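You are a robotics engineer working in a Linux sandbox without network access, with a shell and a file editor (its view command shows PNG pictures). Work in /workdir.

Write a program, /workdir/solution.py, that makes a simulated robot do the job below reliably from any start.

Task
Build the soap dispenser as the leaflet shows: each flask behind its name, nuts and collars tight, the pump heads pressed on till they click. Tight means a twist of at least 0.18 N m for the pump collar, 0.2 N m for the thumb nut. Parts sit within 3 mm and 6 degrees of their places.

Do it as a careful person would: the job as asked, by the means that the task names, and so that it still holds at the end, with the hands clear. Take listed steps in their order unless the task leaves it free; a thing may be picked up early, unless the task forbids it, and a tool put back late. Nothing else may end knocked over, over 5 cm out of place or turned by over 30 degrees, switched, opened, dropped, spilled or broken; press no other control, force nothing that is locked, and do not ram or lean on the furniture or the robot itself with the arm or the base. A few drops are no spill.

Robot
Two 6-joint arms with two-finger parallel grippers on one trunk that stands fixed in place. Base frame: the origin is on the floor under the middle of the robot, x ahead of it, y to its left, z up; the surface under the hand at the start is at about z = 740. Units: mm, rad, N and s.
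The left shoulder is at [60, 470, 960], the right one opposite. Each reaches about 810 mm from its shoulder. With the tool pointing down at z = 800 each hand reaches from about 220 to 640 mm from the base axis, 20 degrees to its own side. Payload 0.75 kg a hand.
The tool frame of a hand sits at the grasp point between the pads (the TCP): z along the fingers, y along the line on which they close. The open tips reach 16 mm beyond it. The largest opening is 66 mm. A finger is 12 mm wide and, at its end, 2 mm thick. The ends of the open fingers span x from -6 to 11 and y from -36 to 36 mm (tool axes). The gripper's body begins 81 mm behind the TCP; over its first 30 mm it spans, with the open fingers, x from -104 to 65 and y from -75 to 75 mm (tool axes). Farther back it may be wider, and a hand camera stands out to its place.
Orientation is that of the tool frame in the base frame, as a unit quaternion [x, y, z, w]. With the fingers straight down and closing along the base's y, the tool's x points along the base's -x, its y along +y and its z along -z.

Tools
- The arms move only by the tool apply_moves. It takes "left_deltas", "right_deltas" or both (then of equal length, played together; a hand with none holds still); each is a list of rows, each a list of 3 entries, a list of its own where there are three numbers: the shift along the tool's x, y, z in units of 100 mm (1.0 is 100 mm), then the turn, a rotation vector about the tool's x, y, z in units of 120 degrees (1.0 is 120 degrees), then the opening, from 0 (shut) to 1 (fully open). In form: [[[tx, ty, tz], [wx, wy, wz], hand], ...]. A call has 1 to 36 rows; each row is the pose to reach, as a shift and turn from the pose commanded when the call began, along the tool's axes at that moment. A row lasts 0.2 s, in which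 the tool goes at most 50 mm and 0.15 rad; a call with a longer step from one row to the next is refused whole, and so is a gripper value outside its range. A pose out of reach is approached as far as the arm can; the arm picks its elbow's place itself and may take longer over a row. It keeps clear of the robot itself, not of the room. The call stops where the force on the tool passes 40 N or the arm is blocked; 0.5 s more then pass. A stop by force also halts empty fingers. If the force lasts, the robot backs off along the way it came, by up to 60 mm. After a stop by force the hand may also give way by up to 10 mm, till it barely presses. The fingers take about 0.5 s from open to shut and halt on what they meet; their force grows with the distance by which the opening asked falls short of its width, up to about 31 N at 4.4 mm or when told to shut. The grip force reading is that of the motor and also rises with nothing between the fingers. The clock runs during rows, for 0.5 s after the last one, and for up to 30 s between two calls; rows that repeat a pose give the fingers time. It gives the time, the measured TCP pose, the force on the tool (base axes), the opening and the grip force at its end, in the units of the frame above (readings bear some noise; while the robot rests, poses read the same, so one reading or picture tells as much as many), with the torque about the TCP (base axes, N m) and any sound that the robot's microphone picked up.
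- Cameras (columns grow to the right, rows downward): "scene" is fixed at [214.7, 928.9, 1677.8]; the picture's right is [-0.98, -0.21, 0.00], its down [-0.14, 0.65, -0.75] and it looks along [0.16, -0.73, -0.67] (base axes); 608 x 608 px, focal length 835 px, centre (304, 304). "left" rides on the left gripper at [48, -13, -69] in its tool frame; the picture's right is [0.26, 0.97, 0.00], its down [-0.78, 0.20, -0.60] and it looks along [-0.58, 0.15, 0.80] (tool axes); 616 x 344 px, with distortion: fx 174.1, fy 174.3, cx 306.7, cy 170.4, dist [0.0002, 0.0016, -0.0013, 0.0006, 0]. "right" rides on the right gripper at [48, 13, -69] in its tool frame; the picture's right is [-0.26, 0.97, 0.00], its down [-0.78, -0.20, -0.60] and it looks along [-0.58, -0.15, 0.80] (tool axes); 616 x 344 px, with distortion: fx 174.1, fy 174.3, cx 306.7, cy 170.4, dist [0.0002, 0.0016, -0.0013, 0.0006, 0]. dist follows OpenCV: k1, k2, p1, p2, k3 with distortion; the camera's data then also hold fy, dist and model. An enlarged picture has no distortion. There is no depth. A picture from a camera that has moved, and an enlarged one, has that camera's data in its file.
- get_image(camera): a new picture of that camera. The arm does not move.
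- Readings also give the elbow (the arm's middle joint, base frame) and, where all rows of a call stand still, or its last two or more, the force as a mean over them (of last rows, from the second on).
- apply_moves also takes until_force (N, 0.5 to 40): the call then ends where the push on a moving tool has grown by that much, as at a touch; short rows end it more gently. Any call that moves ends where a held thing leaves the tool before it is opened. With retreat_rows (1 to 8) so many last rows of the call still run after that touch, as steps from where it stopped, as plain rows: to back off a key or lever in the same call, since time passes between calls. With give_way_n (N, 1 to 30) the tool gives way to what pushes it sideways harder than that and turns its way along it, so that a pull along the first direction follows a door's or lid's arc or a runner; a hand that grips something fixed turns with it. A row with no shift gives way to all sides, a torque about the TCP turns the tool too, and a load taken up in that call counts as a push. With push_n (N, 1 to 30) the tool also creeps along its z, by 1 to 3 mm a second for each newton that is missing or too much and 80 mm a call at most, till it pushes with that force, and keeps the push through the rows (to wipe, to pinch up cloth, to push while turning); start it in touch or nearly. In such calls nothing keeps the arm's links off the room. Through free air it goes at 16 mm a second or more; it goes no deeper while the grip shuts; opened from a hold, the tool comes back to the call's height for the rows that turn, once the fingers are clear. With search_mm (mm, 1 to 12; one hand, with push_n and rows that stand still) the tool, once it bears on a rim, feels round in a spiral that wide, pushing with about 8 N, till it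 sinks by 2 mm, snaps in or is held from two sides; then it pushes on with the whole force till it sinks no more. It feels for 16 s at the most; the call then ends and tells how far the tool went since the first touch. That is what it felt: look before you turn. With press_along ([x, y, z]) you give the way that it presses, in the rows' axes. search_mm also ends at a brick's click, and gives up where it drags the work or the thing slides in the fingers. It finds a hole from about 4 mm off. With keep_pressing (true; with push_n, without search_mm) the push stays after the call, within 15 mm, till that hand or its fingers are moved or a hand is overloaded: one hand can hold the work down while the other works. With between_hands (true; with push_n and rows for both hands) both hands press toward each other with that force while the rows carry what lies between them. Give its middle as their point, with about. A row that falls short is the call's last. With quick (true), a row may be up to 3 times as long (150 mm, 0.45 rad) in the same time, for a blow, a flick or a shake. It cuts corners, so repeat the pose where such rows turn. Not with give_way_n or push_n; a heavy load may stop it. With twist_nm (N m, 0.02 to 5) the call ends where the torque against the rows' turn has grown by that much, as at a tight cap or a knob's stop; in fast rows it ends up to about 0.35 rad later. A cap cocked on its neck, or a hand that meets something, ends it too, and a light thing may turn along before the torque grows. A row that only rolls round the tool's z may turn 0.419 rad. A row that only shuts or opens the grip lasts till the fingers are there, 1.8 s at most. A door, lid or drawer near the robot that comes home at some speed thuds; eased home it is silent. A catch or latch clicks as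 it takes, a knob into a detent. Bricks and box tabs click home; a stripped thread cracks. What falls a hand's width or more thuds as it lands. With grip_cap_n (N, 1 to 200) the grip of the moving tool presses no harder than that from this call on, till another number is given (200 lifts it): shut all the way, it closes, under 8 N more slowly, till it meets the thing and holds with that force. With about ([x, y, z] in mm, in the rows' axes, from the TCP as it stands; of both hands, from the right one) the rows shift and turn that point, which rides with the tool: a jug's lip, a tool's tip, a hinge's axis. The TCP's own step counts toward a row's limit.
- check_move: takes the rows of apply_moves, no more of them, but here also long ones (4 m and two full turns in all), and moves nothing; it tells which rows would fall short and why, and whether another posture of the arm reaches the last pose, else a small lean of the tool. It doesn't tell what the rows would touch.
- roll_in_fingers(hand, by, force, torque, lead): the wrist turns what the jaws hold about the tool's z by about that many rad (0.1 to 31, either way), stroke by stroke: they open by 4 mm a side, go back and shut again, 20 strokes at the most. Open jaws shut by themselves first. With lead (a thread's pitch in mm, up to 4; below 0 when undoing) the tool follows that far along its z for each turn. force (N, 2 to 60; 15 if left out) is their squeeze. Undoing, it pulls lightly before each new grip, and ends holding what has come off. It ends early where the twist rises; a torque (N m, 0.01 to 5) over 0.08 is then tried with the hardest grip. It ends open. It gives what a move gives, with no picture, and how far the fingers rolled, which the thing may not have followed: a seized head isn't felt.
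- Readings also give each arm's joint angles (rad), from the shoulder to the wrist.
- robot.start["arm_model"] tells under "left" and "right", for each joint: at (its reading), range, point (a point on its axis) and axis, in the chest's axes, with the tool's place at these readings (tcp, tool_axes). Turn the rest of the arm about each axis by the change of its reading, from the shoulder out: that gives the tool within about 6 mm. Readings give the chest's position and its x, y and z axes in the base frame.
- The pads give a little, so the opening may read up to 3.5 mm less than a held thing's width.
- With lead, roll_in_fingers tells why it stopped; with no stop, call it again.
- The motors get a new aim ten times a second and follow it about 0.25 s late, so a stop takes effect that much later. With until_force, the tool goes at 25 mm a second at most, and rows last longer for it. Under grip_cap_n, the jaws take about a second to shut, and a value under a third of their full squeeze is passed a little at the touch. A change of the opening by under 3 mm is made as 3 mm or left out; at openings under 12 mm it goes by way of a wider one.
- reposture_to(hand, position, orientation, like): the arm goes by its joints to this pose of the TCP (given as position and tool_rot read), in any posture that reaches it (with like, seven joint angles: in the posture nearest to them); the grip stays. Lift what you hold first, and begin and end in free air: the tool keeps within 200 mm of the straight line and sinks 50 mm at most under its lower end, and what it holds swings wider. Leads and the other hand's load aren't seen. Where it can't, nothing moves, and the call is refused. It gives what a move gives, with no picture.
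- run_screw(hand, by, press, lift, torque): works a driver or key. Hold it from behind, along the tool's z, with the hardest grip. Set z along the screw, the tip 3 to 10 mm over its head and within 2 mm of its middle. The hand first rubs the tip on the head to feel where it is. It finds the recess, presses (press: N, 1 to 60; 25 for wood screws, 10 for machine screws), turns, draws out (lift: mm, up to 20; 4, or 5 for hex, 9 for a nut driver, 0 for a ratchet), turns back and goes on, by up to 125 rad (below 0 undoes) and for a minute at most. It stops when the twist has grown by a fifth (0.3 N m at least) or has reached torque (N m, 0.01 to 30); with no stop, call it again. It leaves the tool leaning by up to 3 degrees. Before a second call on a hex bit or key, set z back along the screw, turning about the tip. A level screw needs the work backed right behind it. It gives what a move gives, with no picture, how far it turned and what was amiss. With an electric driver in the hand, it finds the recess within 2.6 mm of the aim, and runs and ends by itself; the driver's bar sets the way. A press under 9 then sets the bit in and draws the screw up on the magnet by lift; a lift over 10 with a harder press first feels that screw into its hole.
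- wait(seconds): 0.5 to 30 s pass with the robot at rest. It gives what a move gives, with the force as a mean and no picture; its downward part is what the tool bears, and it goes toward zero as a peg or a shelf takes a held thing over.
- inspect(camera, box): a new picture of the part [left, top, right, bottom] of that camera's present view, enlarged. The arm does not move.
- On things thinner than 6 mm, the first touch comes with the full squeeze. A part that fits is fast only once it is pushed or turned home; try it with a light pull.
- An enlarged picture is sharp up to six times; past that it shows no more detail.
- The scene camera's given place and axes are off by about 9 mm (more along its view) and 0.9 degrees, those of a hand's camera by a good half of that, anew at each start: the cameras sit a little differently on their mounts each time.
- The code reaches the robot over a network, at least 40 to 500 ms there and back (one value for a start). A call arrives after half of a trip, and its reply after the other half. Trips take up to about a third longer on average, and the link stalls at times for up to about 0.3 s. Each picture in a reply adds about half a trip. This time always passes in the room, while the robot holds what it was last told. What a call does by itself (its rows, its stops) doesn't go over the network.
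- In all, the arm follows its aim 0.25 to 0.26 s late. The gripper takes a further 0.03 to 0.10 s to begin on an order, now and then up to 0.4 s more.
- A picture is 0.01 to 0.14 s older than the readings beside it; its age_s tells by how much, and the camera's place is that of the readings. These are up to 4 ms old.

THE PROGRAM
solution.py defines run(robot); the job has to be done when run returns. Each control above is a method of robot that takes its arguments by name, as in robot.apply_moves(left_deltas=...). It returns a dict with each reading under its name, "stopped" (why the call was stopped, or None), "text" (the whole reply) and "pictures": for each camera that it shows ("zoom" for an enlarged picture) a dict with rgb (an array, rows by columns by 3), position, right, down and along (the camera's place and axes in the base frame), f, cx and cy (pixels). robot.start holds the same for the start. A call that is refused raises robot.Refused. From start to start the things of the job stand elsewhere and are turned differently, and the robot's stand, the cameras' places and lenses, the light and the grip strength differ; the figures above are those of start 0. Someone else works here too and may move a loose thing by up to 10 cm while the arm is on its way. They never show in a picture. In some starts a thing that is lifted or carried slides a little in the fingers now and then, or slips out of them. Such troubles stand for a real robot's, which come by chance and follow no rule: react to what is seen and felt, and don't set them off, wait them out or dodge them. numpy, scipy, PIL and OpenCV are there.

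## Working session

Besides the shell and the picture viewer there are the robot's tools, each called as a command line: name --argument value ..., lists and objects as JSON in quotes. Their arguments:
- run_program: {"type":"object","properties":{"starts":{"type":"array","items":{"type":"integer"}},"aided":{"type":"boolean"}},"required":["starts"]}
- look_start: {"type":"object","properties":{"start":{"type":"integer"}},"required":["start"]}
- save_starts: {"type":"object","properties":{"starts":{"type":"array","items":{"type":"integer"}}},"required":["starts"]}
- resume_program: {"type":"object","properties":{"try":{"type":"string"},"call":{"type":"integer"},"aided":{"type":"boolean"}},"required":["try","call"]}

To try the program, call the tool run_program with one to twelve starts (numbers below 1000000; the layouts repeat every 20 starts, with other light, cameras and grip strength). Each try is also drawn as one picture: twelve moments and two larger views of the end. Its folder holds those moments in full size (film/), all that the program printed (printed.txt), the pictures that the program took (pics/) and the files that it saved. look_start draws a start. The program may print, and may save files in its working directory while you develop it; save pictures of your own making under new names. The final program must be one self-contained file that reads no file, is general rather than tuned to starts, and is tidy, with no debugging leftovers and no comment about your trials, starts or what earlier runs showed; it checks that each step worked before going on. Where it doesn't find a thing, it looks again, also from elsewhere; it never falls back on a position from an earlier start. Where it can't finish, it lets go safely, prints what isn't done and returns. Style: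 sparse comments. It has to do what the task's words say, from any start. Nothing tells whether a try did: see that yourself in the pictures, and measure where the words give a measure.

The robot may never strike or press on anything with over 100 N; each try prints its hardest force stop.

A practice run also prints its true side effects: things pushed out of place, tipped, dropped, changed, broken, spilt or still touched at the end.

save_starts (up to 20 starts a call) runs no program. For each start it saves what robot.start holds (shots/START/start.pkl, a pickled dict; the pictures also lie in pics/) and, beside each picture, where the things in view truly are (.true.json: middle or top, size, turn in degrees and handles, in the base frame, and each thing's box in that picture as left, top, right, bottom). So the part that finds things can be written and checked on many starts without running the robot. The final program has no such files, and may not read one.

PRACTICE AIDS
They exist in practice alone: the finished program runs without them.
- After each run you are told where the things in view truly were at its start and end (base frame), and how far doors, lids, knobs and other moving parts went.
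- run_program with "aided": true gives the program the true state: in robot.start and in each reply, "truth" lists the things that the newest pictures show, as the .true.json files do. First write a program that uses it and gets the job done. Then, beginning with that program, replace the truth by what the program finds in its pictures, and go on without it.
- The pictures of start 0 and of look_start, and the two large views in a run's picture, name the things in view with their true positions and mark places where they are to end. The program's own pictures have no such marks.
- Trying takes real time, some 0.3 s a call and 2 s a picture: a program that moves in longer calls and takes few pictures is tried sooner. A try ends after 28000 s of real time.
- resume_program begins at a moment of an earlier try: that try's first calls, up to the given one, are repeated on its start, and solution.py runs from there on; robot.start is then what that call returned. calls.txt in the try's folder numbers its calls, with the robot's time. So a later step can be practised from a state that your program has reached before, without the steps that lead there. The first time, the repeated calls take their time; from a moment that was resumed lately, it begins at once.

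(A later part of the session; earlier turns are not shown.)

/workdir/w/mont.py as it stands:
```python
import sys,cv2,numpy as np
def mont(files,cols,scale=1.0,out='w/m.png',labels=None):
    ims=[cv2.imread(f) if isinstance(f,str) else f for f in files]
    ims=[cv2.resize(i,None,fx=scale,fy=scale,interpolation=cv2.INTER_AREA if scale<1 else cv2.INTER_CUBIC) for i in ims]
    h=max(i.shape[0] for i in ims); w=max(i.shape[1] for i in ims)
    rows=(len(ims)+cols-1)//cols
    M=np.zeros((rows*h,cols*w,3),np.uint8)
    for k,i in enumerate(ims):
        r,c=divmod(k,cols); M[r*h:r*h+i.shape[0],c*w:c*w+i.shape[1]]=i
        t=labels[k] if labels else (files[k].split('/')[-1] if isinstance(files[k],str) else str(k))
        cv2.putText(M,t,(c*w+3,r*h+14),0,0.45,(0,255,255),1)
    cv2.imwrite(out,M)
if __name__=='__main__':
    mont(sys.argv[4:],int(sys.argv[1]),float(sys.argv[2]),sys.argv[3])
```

```bash
cd /workdir && cat src/10_geom.py src/30_vision.py
```

```text
import cv2
import numpy as np
from scipy.spatial.transform import Rotation

rad, deg, norm, inv = np.radians, np.degrees, np.linalg.norm, np.linalg.inv
UP = np.array([0.0, 0.0, 1.0])


def rot(v):
    return cv2.Rodrigues(np.asarray(v, float))[0]


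def rotvec(R):
    return Rotation.from_matrix(R).as_rotvec()


def rot_y(a):
    c, s = np.cos(a), np.sin(a)
    return np.array([[c, 0, s], [0, 1, 0], [-s, 0, c]])


def rot_z(a):
    c, s = np.cos(a), np.sin(a)
    return np.array([[c, -s, 0], [s, c, 0], [0, 0, 1]])


def pose(p=(0, 0, 0), R=np.eye(3)):
    T = np.eye(4)
    T[:3, :3], T[:3, 3] = R, p
    return T


def upright(x, y, z, yaw=0.0):
    return pose((x, y, z), rot_z(yaw))


def shifted(T, d):
    return pose(T[:3, 3] + d, T[:3, :3])


def apply(T, P):
    return np.asarray(P, float) @ T[:3, :3].T + T[:3, 3]


def twist(x):
    return pose(x[:3], rot(x[3:]))


def untwist(T):
    return np.r_[T[:3, 3], rotvec(T[:3, :3])]


def blend(A, B, s):
    turn = rot(s * rotvec(B[:3, :3] @ A[:3, :3].T))
    return pose(A[:3, 3] + s * (B[:3, 3] - A[:3, 3]), turn @ A[:3, :3])


def yaw_of(T):
    return np.arctan2(T[1, 0] - T[0, 1], T[0, 0] + T[1, 1])


def lean_of(T):
    return np.arccos(np.clip(T[2, 2], -1, 1))


def wrap(a, period=2 * np.pi):
    return (a + period / 2) % period - period / 2


class Shape:
    """A rigid thing: convex solids that hide and collide, and the edges that a camera sees."""

    def __init__(self, step):
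        self.step = step
        self.solids, self.balls, self.marks, self.cones = [], [], [], []

    def spread(self, length):
        n = max(2, int(length / self.step + 0.37))
        return (np.arange(n) + 0.5) / n

    def line(self, a, b):
        a, b = np.asarray(a, float), np.asarray(b, float)
        s = self.spread(norm(b - a))[:, None]
        self.marks.append((a + s * (b - a), np.tile((b - a) / len(s), (len(s), 1))))

    def frame(self, x0, x1, y0, y1, z, cut=0.0):
        for x in (x0, x1):
            self.line((x, y0 + cut, z), (x, y1 - cut, z))
        for y in (y0, y1):
            self.line((x0 + cut, y, z), (x1 - cut, y, z))

    def ring(self, r, z, x=0.0, y=0.0):
        a = 2 * np.pi * self.spread(max(2 * np.pi * r, 16 * self.step))
        c, s = r * np.cos(a), r * np.sin(a)
        self.marks.append((np.c_[x + c, y + s, z + 0 * a], np.c_[-s, c, 0 * a] * 2 * np.pi / len(a)))

    def solid(self, planes, corners):
        planes, corners = np.asarray(planes, float), np.asarray(corners, float)
        middle = (corners.min(0) + corners.max(0)) / 2
        self.solids.append(planes / norm(planes[:, :3], axis=1)[:, None])
        self.balls.append(np.r_[middle, norm(corners - middle, axis=1).max()])

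    def block(self, x0, x1, y0, y1, z0, z1):
        self.solid([(-1, 0, 0, -x0), (1, 0, 0, x1), (0, -1, 0, -y0), (0, 1, 0, y1),
                    (0, 0, -1, -z0), (0, 0, 1, z1)], [(x0, y0, z0), (x1, y1, z1)])

    def box(self, x0, x1, y0, y1, z0, z1, solid=True):
        if solid:
            self.block(x0, x1, y0, y1, z0, z1)
        self.frame(x0, x1, y0, y1, z0)
        self.frame(x0, x1, y0, y1, z1)
        if z1 - z0 > 9:
            for x in (x0, x1):
                for y in (y0, y1):
                    self.line((x, y, z0), (x, y, z1))

    def cone(self, r0, z0, r1, z1, x=0.0, y=0.0, solid=True, outline=True):
        if outline:
            self.cones.append((r0, z0, r1, z1, x, y, self.spread(z1 - z0)))
        if solid:
            k = (r1 - r0) / (z1 - z0)
            a = np.arange(16) * np.pi / 8
            c, s = np.cos(a), np.sin(a)
            sides = np.c_[c, s, 0 * a - k, 0.985 * r0 - k * z0 + c * x + s * y]
            r = max(r0, r1)
            self.solid(np.r_[sides, [(0, 0, -1, -z0), (0, 0, 1, z1)]], [(x - r, y - r, z0), (x + r, y + r, z1)])

    def add(self, other, T):
        """Takes in another shape that stands upright at T."""
        R, p = T[:3, :3], T[:3, 3]
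        for planes, ball in zip(other.solids, other.balls):
            normals = planes[:, :3] @ R.T
            self.solids.append(np.c_[normals, planes[:, 3] + normals @ p])
            self.balls.append(np.r_[apply(T, ball[:3]), ball[3]])
        self.marks += [(apply(T, P), D @ R.T) for P, D in other.marks]
        for r0, z0, r1, z1, x, y, s in other.cones:
            x, y, z = apply(T, (x, y, (z0 + z1) / 2))
            self.cones.append((r0, z - (z1 - z0) / 2, r1, z + (z1 - z0) / 2, x, y, s))
        return self

    def edges(self, eye):
        """Edge points, the step along the edge at each, and each point's number on its edge."""
        marks = list(self.marks)
        for r0, z0, r1, z1, x, y, s in self.cones:
            at_eye = r0 + (r1 - r0) * (eye[2] - z0) / (z1 - z0)
            cos = at_eye / max(np.hypot(eye[0] - x, eye[1] - y), 1e-6)
            for side in (-1, 1):
                a = np.arctan2(eye[1] - y, eye[0] - x) + side * np.arccos(np.clip(cos, -1, 1))
                p0 = np.array([x + r0 * np.cos(a), y + r0 * np.sin(a), z0])
                d = np.array([x + r1 * np.cos(a), y + r1 * np.sin(a), z1]) - p0
                marks.append((p0 + s[:, None] * d, np.tile(d / len(s) * (abs(cos) < 0.95), (len(s), 1))))
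        return (np.concatenate([m[0] for m in marks]), np.concatenate([m[1] for m in marks]),
                np.concatenate([np.arange(len(m[0])) for m in marks]))

    def hides(self, eye, P, grow=-0.25):
        hidden = np.zeros(len(P), bool)
        D = P - eye
        length = np.einsum('ij,ij->i', D, D)
        for planes, ball in zip(self.solids, self.balls):
            t = np.clip(D @ (ball[:3] - eye) / length, 0, 1)
            off = t[:, None] * D + eye - ball[:3]
            near = np.flatnonzero((np.einsum('ij,ij->i', off, off) < (ball[3] + grow + 1) ** 2) & ~hidden)
            if not len(near):
                continue
            slope = D[near] @ planes[:, :3].T
            slope[np.abs(slope) < 1e-9] = 1e-9
            t = (planes[:, 3] + grow - planes[:, :3] @ eye) / slope
            enter = np.where(slope < 0, t, 0).max(1)
            hidden[near] = np.maximum(enter, 0) < np.minimum(np.where(slope > 0, t, 1).min(1), 1)
        return hidden

    def gap(self, P, reach=30.0):
        """Distance from the points to the nearest solid, negative inside, at most reach."""
        best = reach
        middle = P.mean(0)
        size = norm(P - middle, axis=1).max()
        for planes, ball in zip(self.solids, self.balls):
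            if norm(ball[:3] - middle) < ball[3] + size + best:
                best = min(best, (P @ planes[:, :3].T - planes[:, 3]).max(1).min())
        return best


class View:
    """One undistorted picture with its edge strengths."""

    def __init__(self, picture):
        self.rgb = np.ascontiguousarray(picture['rgb'])
        self.f, self.centre = picture['f'], np.array([picture['cx'], picture['cy']]) - 0.5
        self.size = np.array(self.rgb.shape[1::-1])
        self.read = pose(picture['position'], np.c_[picture['right'], picture['down'], picture['along']])
        self.read[:3, :3] = Rotation.from_matrix(self.read[:3, :3]).as_matrix()
        self.tone = cv2.GaussianBlur(self.rgb.astype(np.float32) + 45, (0, 0), 0.7)
        self.fields = {}

    def project(self, X):
        return X[..., :2] / np.maximum(X[..., 2:], 1.0) * self.f + self.centre

    def inside(self, uv, border=3):
        return np.all((uv >= border) & (uv < self.size - 1 - border), axis=-1)

    def outline(self, X, D, number, spacing):
        """Thins edge points (camera frame) to the spacing; gives their indices, pixels and normals."""
        uv = self.project(X)
        along = self.project(X + D) - uv
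        step = norm(along, axis=1)
        stride = np.clip(np.round(spacing / np.maximum(step, 1e-3)), 1, 1000).astype(int)
        keep = np.flatnonzero((X[:, 2] > 15) & self.inside(uv) & (step > 0.02) & (number % stride == stride // 2))
        along = along[keep] / step[keep, None]
        return keep, uv[keep], np.c_[-along[:, 1], along[:, 0]]

    def crossings(self, uv, normal, reach):
        """Offsets and strengths of the edges that lie across each normal."""
        s = np.arange(-reach - 2, reach + 3, dtype=np.float32)
        profile = 0
        for side in (-1.5, 0, 1.5):
            start = uv + side * np.c_[normal[:, 1], -normal[:, 0]]
            x, y = [(start[:, k, None] + s * normal[:, k, None]).astype(np.float32) for k in (0, 1)]
            profile = profile + cv2.remap(self.tone, x, y, cv2.INTER_LINEAR, borderMode=cv2.BORDER_REPLICATE)
        slope = (profile[:, 2:] - profile[:, :-2]) / 2
        g = np.sqrt(slope.mean(2) ** 2 + 2 * slope.var(2))
        a, b, c = g[:, :-2], g[:, 1:-1], g[:, 2:]
        strength = b / profile[:, 2:-2].mean(2)
        peak = (b > a) & (b >= c) & (strength > 0.011)
        offset = s[2:-2] + 0.5 * (a - c) / np.minimum(a - 2 * b + c, -1e-9) * peak
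        return offset, strength * peak

    def field(self, blur):
        """Edge evidence for eight directions, spread by blur pixels."""
        if blur not in self.fields:
            gx, gy = [cv2.Sobel(np.log(self.tone), -1, *d, scale=0.125) for d in ((1, 0), (0, 1))]
            xx, yy, xy = (gx * gx).mean(2), (gy * gy).mean(2), (gx * gy).mean(2)
            angle = 0.5 * np.arctan2(2 * xy, xx - yy)
            strength = np.clip((np.sqrt(xx + yy) - 0.008) / 0.03, 0, 1)
            layers = []
            for k in range(8):
                e = strength * np.maximum(np.cos(2 * angle - k * np.pi / 4), 0) ** 4
                e = cv2.GaussianBlur(e, (0, 0), blur) - 0.8 * cv2.GaussianBlur(e, (0, 0), 3 * blur + 2)
                layers.append(np.minimum(e * max(1, 0.8 * blur), 0.6))
            self.fields[blur] = np.array(layers, np.float32)
        return self.fields[blur]


def seen_edges(shape, T, others):
    """The shape's edge points that a camera sees; T and the poses in others are in its frame."""
    eye = inv(T)[:3, 3]
    P, D, number = shape.edges(eye)
    keep = np.flatnonzero(~shape.hides(eye, P))
    for other, To, grow in others:
        to_other = inv(To)
        keep = keep[~other.hides(to_other[:3, 3], apply(to_other @ T, P[keep]), grow)]
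    return P[keep], D[keep], number[keep]


def rate(view, shape, T, others, candidates, blur, points=250):
    """How well the edges seen at T fit the picture at each of the candidate poses."""
    P, D, number = seen_edges(shape, T, others)
    keep = view.outline(apply(T, P), D @ T[:3, :3].T, number, 2.0)[0]
    if len(keep) < 6:
        return np.zeros(len(candidates))
    keep = keep[np.linspace(0, len(keep) - 1, min(points, len(keep))).astype(int)]
    P, D, field = P[keep].astype(np.float32), D[keep].astype(np.float32), view.field(blur)
    scores = []
    for k in range(0, len(candidates), 1000):
        C = candidates[k:k + 1000].astype(np.float32)
        R = C[:, :3, :3].transpose(0, 2, 1)
        X = P @ R + C[:, None, :3, 3]
        uv = view.project(X)
        along = view.project(X + D @ R) - uv
        layer = np.round(np.arctan2(along[..., 0], -along[..., 1]) * 8 / np.pi).astype(int) % 8
        ok = view.inside(uv, 1) & (X[..., 2] > 15)
        u, v = np.moveaxis(np.where(ok[..., None], uv + 0.5, 0).astype(int), 2, 0)
        scores.append((field[layer, v, u] * ok).mean(1))
    return np.concatenate(scores)


class Fit:
    """A pose in the camera's frame, with the share of edge points found and the uncertainty."""

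    def __init__(self, T, share, count, cov):
        self.T, self.share, self.count, self.cov = T, share, count, cov


def fit(views, shape, T, others, frame, sigma, reaches, prior=None):
    """Moves the shape onto the pictures' edges.

    The six degrees of freedom, with spread sigma about prior, are those of frame (camera's axes).
    reaches are the search distances in turn, in pixels of a picture with a focal length of 175.
    """
    to_frame = inv(frame)
    prior = T if prior is None else prior
    stiff = np.diag(1 / np.asarray(sigma, float) ** 2)
    for reach in reaches:
        P, D, number = seen_edges(shape, T, others)
        X, D = apply(T, P), D @ T[:3, :3].T
        sets, taken = [], np.zeros(len(P), bool)
        for view in sorted(views, key=lambda v: -v.f):
            keep, uv, normal = view.outline(X, D, number, 4.0)
            fresh = ~taken[keep]
            taken |= view.inside(view.project(X), 8)
            if fresh.any():
                wide = max(reach * view.f / 175, 1.6)
                sets.append((view, P[keep[fresh]], uv[fresh], normal[fresh], wide,
                             *view.crossings(uv[fresh], normal[fresh], int(wide + 1.5))))
        if not sets:
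            return Fit(T, 0.0, 0, inv(stiff))
        for narrow in (0.7, 0.5, 0.4, 0.33):
            H, b = stiff.copy(), -stiff @ untwist(to_frame @ T @ inv(prior) @ frame)
            found = total = 0
            for view, Pv, uv, normal, wide, offset, strength in sets:
                X = apply(T, Pv)
                scale = view.f / X[:, 2]
                miss = offset - np.einsum('ij,ij->i', view.project(X) - uv, normal)[:, None]
                floor = np.hypot(0.5, 0.12 * scale)
                spread = np.maximum(wide * narrow, floor)[:, None]
                merit = np.sqrt(np.minimum(strength, 0.1) * 10) * np.exp(-0.5 * (miss / spread) ** 2)
                best = np.arange(len(X)), merit.argmax(1)
                miss, weight = miss[best], merit[best] / (8 * floor ** 2)
                g = np.c_[normal, -np.einsum('ij,ij->i', normal, X[:, :2]) / X[:, 2]] * scale[:, None]
                g = g @ frame[:3, :3]
                J = np.c_[g, np.cross(apply(to_frame, X), g)]
                H += J.T @ (J * weight[:, None])
                b += J.T @ (weight * miss)
                found += np.sum((weight > 0) & (np.abs(miss) < 2 * floor))
                total += len(X)
            T = frame @ twist(np.linalg.solve(H, b)) @ to_frame @ T
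    return Fit(T, found / total, found, inv(H))
```

```bash
cd /workdir && cat w/pshapes.py w/G.json w/GF.json w/mot1.py w/dev.py
```

```text
# parametric shapes for measuring
G=dict(sr2=2,isr2=2.5,iu2=6,hsr=1,tth=17,tz=.6,px0=-92,px1=40,py=125,pz=760,rf0=-87.5,rf1=-83.5,rb0=-37.5,rb1=-33.5,rl=50,re0=87.5,re1=91.5,rex0=-81.5,rex1=-39.5,rz=764,
 cx=27,cy=90,cz=794,kx=22.6,ky=22.6,pitch=60,sy=110,pr=6,psz=851,sr=3,stz=872,
 kx0=13,kx1=50,ky0=-333,ky1=-163,kz=860,kt=4,kl=6, bx0=-243,bx1=75,by0=-340,by1=330,
 yl=123,yw=21,yt=5,yr=14.5,ys=3.75,yp=60,ysy=110,
 nr=12,nR=12.6,nh=13,nb=3, cr=15,cR=15.7,ch=16,cb=7,
 hr0=9,hz0=10,hr1=12.5,hz1=12,hr2=12,hz2=19,hr3=10.5,hh=22,hsw=3.5,hsl=33.5,hsz0=13,hsz1=20,
 it=2.2,iz0=60,iz1=66,ib=6.5,iz2=104,ifr=11.5,iz3=105.5,iu=6.3,iz4=122,isr=3,ih=131,
 fw=22,fc=3,fz=87,fn=11.8,fnz=92,fh=114,fb=9.3,ft=11.8,lw=17,lz0=43,lz1=76,
 tl=85,tw=21,th=18,tc=3,ti=2.2,tf=2)
def make(name,g):
    g=type('g',(),g)
    if name=='base':
        s=Shape(2.0)
        s.box(g.px0,g.px1,-g.py,g.py,752,g.pz)
        s.box(g.rf0,g.rf1,-g.rl,g.rl,g.pz,g.rz);s.box(g.rb0,g.rb1,-g.rl,g.rl,g.pz,g.rz)
        s.box(g.rex0,g.rex1,g.re0,g.re1,g.pz,g.rz);s.box(g.rex0,g.rex1,-g.re1,-g.re0,g.pz,g.rz)
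        s.box(-g.cx,g.cx,-g.cy,g.cy,g.pz,g.cz,solid=False)
        s.block(-g.cx,-g.kx,-g.cy,g.cy,g.pz,g.cz);s.block(g.kx,g.cx,-g.cy,g.cy,g.pz,g.cz)
        w=[-g.cy,-g.pitch-g.ky,-g.pitch+g.ky,-g.ky,g.ky,g.pitch-g.ky,g.pitch+g.ky,g.cy]
        for a,b in zip(w[::2],w[1::2]): s.block(-g.cx,g.cx,a,b,g.pz,g.cz)
        for y in (-g.pitch,0,g.pitch):
            s.frame(-g.kx,g.kx,y-g.ky,y+g.ky,g.cz);s.frame(-g.kx,g.kx,y-g.ky,y+g.ky,g.pz)
        for y in (-g.sy,g.sy):
            s.cone(g.pr,g.pz,g.pr,g.psz,0,y);s.ring(g.pr,g.psz,0,y);s.ring(g.pr,g.pz,0,y);s.cone(g.sr,g.psz,g.sr,g.stz-1.2,0,y);s.ring(g.sr2,g.stz,0,y)
    if name=='rack':
        s=Shape(2.0)
        s.box(g.kx0,g.kx1,g.ky0,g.ky1,g.kz-g.kt,g.kz)
        s.box(g.kx0,g.kx1,g.ky0,g.ky0+g.kl,752,g.kz-g.kt);s.box(g.kx0,g.kx1,g.ky1-g.kl,g.ky1,752,g.kz-g.kt)
    if name=='board':
        s=Shape(4.0); s.frame(g.bx0,g.bx1,g.by0,g.by1,752); s.block(g.bx0,g.bx1,g.by0,g.by1,740,752)
    if name=='yoke':
        s=Shape(1.5);s.box(-g.yw,g.yw,-g.yl,g.yl,0,g.yt)
        for y in (-g.yp,0,g.yp): s.ring(g.yr,g.yt,0,y)
        for y in (-g.ysy,g.ysy): s.ring(g.ys,g.yt,0,y)
    if name=='nut':
        s=Shape(.8);s.cone(g.nR,1,g.nR,g.nh-1);s.cone(g.nr,0,g.nr,g.nh,outline=False);s.ring(g.nr,g.nh);s.ring(g.nb,g.nh);s.ring(g.nR,0.5)
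    if name=='collar':
        s=Shape(.8);s.cone(g.cR,1,g.cR,g.ch-2);s.cone(g.cr,0,g.cr,g.ch,outline=False);s.ring(g.cr,g.ch);s.ring(g.cb,g.ch);s.ring(g.cR,0.5)
    if name=='head':
        s=Shape(.8);s.cone(g.hr0,0,g.hr0,g.hz1);s.ring(g.hr0,0);s.cone(g.hr1,g.hz1,g.hr1,g.hz2);s.cone(g.hr1,g.hz2,g.hr3,g.hh);s.ring(g.hr3,g.hh);s.ring(g.hr1,g.hz1)
        s.box(-g.hsl,-10,-g.hsw,g.hsw,g.hsz0,g.hsz1)
    if name=='insert':
        s=Shape(1);s.cone(g.it,0,g.it,g.iz0);s.cone(g.it,g.iz0,g.ib,g.iz1);s.cone(g.ib,g.iz1,g.ib,g.iz2);s.cone(g.ifr,g.iz2,g.ifr,g.iz3,outline=False);s.ring(g.ifr,g.iz2);s.ring(g.ifr,g.iz3)
        s.cone(g.iu,g.iz3,g.iu,g.iz4-.7);s.ring(g.iu2,g.iz4);s.ring(g.iu,g.iz3);s.cone(g.isr,g.iz4,g.isr,g.ih-.7);s.ring(g.isr2,g.ih)
    if name=='flask':
        s=Shape(1.5);k=g.fw-g.fc
        s.block(-g.fw,g.fw,-k,k,0,g.fz);s.block(-k,k,-g.fw,g.fw,0,g.fz)
        for x in (-k,k):
            for y in (-k,k): s.cone(g.fc,3,g.fc,g.fz-3,x,y,solid=False)
        s.frame(-g.fw+.7,g.fw-.7,-g.fw+.7,g.fw-.7,.7,3);s.frame(-g.fw+.9,g.fw-.9,-g.fw+.9,g.fw-.9,g.fz,3)
        s.cone(g.fn,g.fnz,g.fn,g.fh);s.ring(g.ft,g.fh);s.ring(g.fb,g.fh)
        for a in range(4):
            R=rot_z(a*np.pi/2);c=[R@p for p in [(g.fw,-g.lw,g.lz0),(g.fw,g.lw,g.lz0),(g.fw,g.lw,g.lz1),(g.fw,-g.lw,g.lz1)]]
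            for i in range(4): s.line(c[i],c[i-1])
    if name=='tray':
        s=Shape(1.5);s.block(-g.tw,g.tw,-g.tl,g.tl,g.tz,g.tth)
        s.frame(-g.tw,g.tw,-g.tl,g.tl,g.tth,g.tc);s.frame(-g.tw,g.tw,-g.tl,g.tl,g.tz,g.tc)
        for x in (-1,1):
            for y in (-1,1): s.cone(g.tc,2,g.tc,g.th-1,x*(g.tw-g.tc),y*(g.tl-g.tc),solid=False)
    return s
from scipy.spatial import ConvexHull
GF=dict(ax=5.5,bx=-4.3,oy=1.4,k=0.11,fx=-27,ox=16,oyy=25,apx=-1,apz=-1.5,hfx=-21.5,hnx=8,nx=16.5)
def hull(s,pts):
    e=np.unique(ConvexHull(pts).equations.round(6),axis=0); s.solid(np.c_[e[:,:3],-e[:,3]],pts)
def fingers(width,g=GF):
    g=type('g',(),g);s=Shape(.8)
    for m in (-1,1):
        I=lambda x,z:np.array([x,m*(width/2+g.k*(16-z)),z]);O=lambda x,y,z:np.array([x,m*(width/2+y),z])
        A,B,tO,Fb,Ok,N=I(g.ax,16),I(g.bx,16),O(g.ax,g.oy,16),I(g.fx,-52),O(g.ox,g.oyy,-37),I(g.nx,-39)
        hull(s,[A,B,tO,O(g.bx,g.oy,16),Fb,O(g.fx,g.oyy,-52),Ok,N,I(10,-60),O(10,g.oyy+1,-60)])
        hull(s,[f(x,z) for x,z in [(17,-39),(22,-50),(22,-58),(16,-68),(16,-85),(-25,-85),(-28,-55)] for f in (I,lambda x,z:O(x,27,z))])
        s.line(A,B);s.line(B,B+(Fb-B)*.92);s.line(tO,tO+(Ok-tO)*.9)
        s.line(A,A+(N-A)*.9)
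        s.line(I(g.apx,g.apz),I(g.hfx,-52));s.line(I(g.apx,g.apz),I(g.hnx,-35))
    return s
{"sr2": 2.00372379449463, "isr2": 2.661021042499546, "iu2": 6.49833439019685, "hsr": 1, "tth": 17.301438440439387, "tz": 1.1405044536017597, "px0": -89.37357471409709, "px1": 38.42967981154282, "py": 124.1297767475324, "pz": 764.0458802156153, "rf0": -86.04856419202017, "rf1": -81.26516015452366, "rb0": -36.80260791165642, "rb1": -32.210007028245215, "rl": 49.745495797662265, "re0": 86.27362615816328, "re1": 90.90444509678817, "rex0": -79.95654196458878, "rex1": -38.19694304006993, "rz": 768.3092840979423, "cx": 26.507035170570614, "cy": 89.91172797664653, "cz": 799.2881486750247, "kx": 23.037654850869803, "ky": 23.05940888846997, "pitch": 60.0087448711481, "sy": 110.20555026341343, "pr": 5.965675062036459, "psz": 854.1332565820743, "sr": 2.9662180621556913, "stz": 872.1214535602451, "kx0": 17.183643078406718, "kx1": 52.67701767676061, "ky0": -330.1479105751386, "ky1": -160.47303142840485, "kz": 855.4044437163503, "kt": 4.623018811729537, "kl": 7.501578609273367, "bx0": -243, "bx1": 75, "by0": -340, "by1": 330, "yl": 122.75919213532394, "yw": 20.703408596837967, "yt": 5, "yr": 13.302853621009728, "ys": 3.9058012633173536, "yp": 60.013176714421334, "ysy": 109.98292143268365, "nr": 12.675499670051217, "nR": 13.170363132998027, "nh": 13, "nb": 3.226847835847667, "cr": 15.85519276434143, "cR": 16.713460808152913, "ch": 16, "cb": 7.462308428948999, "hr0": 9.298655712011483, "hz0": 10, "hr1": 12.441438514509993, "hz1": 12.911974927663207, "hr2": 12.719960474174346, "hz2": 19.84459753085979, "hr3": 11.038780349526494, "hh": 22, "hsw": 3.158573164645167, "hsl": 33.350209955241404, "hsz0": 14.491814736373783, "hsz1": 20.626793895636837, "it": 2.8665696465674824, "iz0": 63.398429934556944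, "iz1": 70.61508249562668, "ib": 7.872640004483366, "iz2": 99.61053747387356, "ifr": 11.29573457546941, "iz3": 101.74346224223493, "iu": 6.951318371489115, "iz4": 119.63303767575051, "isr": 3.3483242981356645, "ih": 131, "fw": 21.8240490504738, "fc": 3, "fz": 88.54054650179073, "fn": 12.014581046376147, "fnz": 92, "fh": 114, "fb": 9.840265631554828, "ft": 11.449781546196506, "lw": 17.625467081252122, "lz0": 44.50348971678773, "lz1": 78.81488900083077, "tl": 84.7034087211122, "tw": 20.58330921395456, "th": 16.406514174403124, "tc": 3, "ti": 2.2, "tf": 2}{"ax": 5.742091899698524, "bx": -4.3, "oy": 1.6798367613424987, "k": 0.09984138456583806, "fx": -28.601976785255584, "ox": 16.242424895370473, "oyy": 24.92993018097129, "apx": -0.4975420714354921, "apz": -1.7278469210195575, "hfx": -18.579763258781103, "hnx": 6.039356664810836, "nx": 16.47984849562812}import numpy as np, time, os, json, pickle
from scipy.spatial.transform import Rotation as Rot
np.set_printoptions(precision=3,suppress=True,linewidth=200)
DOWN=Rot.from_quat([0,1,0,0]).as_matrix()
def pose(p,R=np.eye(3)):
    T=np.eye(4);T[:3,:3]=R;T[:3,3]=p;return T
def rv(v): return Rot.from_rotvec(v).as_matrix()
Rz=lambda a:rv([0,0,a]); Ry=lambda a:rv([0,a,0])
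def aim(p,az,tilt): return pose(p,Rz(np.radians(az))@Ry(-np.radians(tilt))@DOWN)
L1,OFF,L2,L3=300.,59.55,300.,199.75
SG={'left':-1,'right':1}
def shoulder(side): return np.array([60.,-470.*SG[side],960.])
def fk(side,q):
    s=SG[side];R=Rz(s*q[0])@Ry(q[1]);p=shoulder(side)+R@[OFF,0,L1];R=R@Ry(q[2]);p=p+R@[0,0,L2]
    R=R@Rz(s*q[3])@Ry(q[4])@Rz(s*q[5]);return pose(p+R@[0,0,L3],R)
def ik(side,T):
    s=SG[side];w=T[:3,3]-L3*T[:3,2]-shoulder(side);az=np.arctan2(w[1],w[0]);d=np.linalg.norm(w);U=np.hypot(L1,OFF);b=np.arctan2(OFF,L1)
    c=(d*d-U*U-L2*L2)/(2*U*L2)
    if c>0.97: return None
    e=np.arccos(c);q2=np.arctan2(np.hypot(w[0],w[1]),w[2])-np.arctan2(L2*np.sin(e),U+L2*np.cos(e))-b;q3=e+b
    M=(Rz(az)@Ry(q2+q3)).T@T[:3,:3]
    return np.array([s*az,q2,q3,s*np.arctan2(M[1,2],M[0,2]),np.arccos(M[2,2]),s*np.arctan2(M[2,1],-M[2,0])])
LOG=[]
class Arm:
    def __init__(s,robot,side):
        s.robot=robot;s.side=side;s.take(robot.start);s.cmd=s.T.copy();s.grip=1.0
    def take(s,r):
        s.r=r;s.T=pose(r[s.side+'_position'],Rot.from_quat(r[s.side+'_tool_rot']).as_matrix());s.q=np.delete(r[s.side+'_joint angles'],2)
    def play(s,poses,**kw):
        for i in range(0,len(poses),36):
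            rows=[]
            for P in poses[i:i+36]:
                D=np.linalg.inv(s.cmd)@P
                rows.append([(D[:3,3]/100).tolist(),(Rot.from_matrix(D[:3,:3]).as_rotvec()/np.radians(120)).tolist(),s.grip])
            r=s.robot.apply_moves(**{s.side+'_deltas':rows},**kw)
            s.cmd=P.copy();s.take(r)
            LOG.append(dict(kind='move',side=s.side,cmd=s.cmd.copy(),qc=ik(s.side,s.cmd),q=s.q,r={k:v for k,v in r.items() if k!='pictures'}))
            if r['stopped'] or 'out of reach' in r['text']: print(r['text']); dump(); raise SystemExit
        return r
    def jmove(s,T,hold=1):
        q0=ik(s.side,s.cmd);q1=ik(s.side,T)
        if q1 is None: print('no ik',s.side,T[:3,3]); return False
        for n in range(1,100):
            P=[fk(s.side,q0+(q1-q0)*k/n) for k in range(n+1)]
            if all(np.linalg.norm(a[:3,3]-b[:3,3])<45 and Rot.from_matrix(a[:3,:3].T@b[:3,:3]).magnitude()<.14 for a,b in zip(P,P[1:])): break
        s.play(P[1:]+[T]*hold); return True
    def shot(s,box=(0,0,616,344),cam=None,tag=''):
        cam=cam or s.side
        r=s.robot.inspect(camera=cam,box=[int(b) for b in box])
        p=list(r['pictures'].values())[0]
        LOG.append(dict(kind='pic',side=s.side,cam=cam,box=box,cmd=s.cmd.copy(),T=s.T.copy(),q=s.q.copy(),qc=ik(s.side,s.cmd),pic=p,width=s.r[s.side+'_grip_width'],tag=tag,truth=r.get('truth')))
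        return p
def proj(p,X):
    d=X-p['position'];return np.array([d@p['right'],d@p['down']])/(d@p['along'])*p['f']+[p['cx'],p['cy']]
def dump():
    pickle.dump(LOG,open('log.pkl','wb'))
def board(robot):
    t=robot.start['truth'];y=[a for a in t if a['name']=='locking yoke'][0]
    R=Rz(np.radians(y['yaw']+90));return pose(np.array(y['centre'])*[1,1,0]+R@[212,0,0],R)
import sys,pickle,time,glob,os
sys.path.insert(0,'/workdir/w')
for f in ['src/10_geom.py','src/30_vision.py','w/pshapes.py']: exec(compile(open('/workdir/'+f).read(),f,'exec'))
from mont import mont
np.set_printoptions(precision=2,suppress=True,linewidth=200)
def draw(view,items,others=(),gain=0.7,col=None):
    im=(255*(view.rgb[:,:,::-1]/255.)**gain).astype('uint8').copy()
    for k,(s,T) in enumerate(items):
        P,D,n=seen_edges(s,T,[(a,b,-.25) for a,b in items if a is not s or b is not T]+list(others))
        keep,uv,nn=view.outline(apply(T,P),D@T[:3,:3].T,n,4)
        for u,v in np.round(uv).astype(int): im[v,u]=(0,0,255);im[v,u+1]=(0,0,255)
    return im
def looks(run):
    L=[e for e in pickle.load(open(run+'/log.pkl','rb')) if e['kind']=='pic'];out=[]
    for e in L:
        if e['cam']=='scene' and e['tag']=='scene' and out and out[-1]['tag']=='scene' or e['cam']!='scene' and e['box'][2]-e['box'][0]<600: out[-1]['pics'].append(e['pic'])
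        else: out.append(dict(e,pics=[e['pic']]))
    return out
def grid(*axes):
    return np.array(np.meshgrid(*axes,indexing='ij')).reshape(len(axes),-1).T
def twists(x):
    C=np.tile(np.eye(4),(len(x),1,1));C[:,:3,3]=x[:,:3];C[:,:3,:3]=Rotation.from_rotvec(x[:,3:]).as_matrix();return C
def merge(*S):
    m=Shape(1)
    for s in S:
        m.solids+=s.solids;m.balls+=s.balls;m.marks+=s.marks;m.cones+=s.cones
    return m
def truth0(start):
    T={}
    for c in ['scene','left','right']:
        for t in __import__('json').load(open(f'/workdir/shots/{start%20}/pics/000_{c}.true.json'))['things']: T[(t['name'],tuple(t['centre']))]=t
    return list(T.values())
KIND={'locking yoke':'yoke','thumb nut':'nut','pump collar':'collar','pump head':'head','pump insert':'insert','drip tray':'tray'}
def board0(tr):
    y=[a for a in tr if a['name']=='locking yoke'][0]
    R=rot_z(rad(y['yaw']+90));return pose(np.array(y['centre'])*[1,1,0]+R@[205.3,0,0],R)
def parts0(tr,B):
    return [(KIND.get(t['name'],'flask'),inv(B)@upright(t['centre'][0],t['centre'][1],t['foot_top_z'][0],rad(t['yaw']+90))@pose([10.6*(t['name']=='pump head'),0,0])) for t in tr]
```

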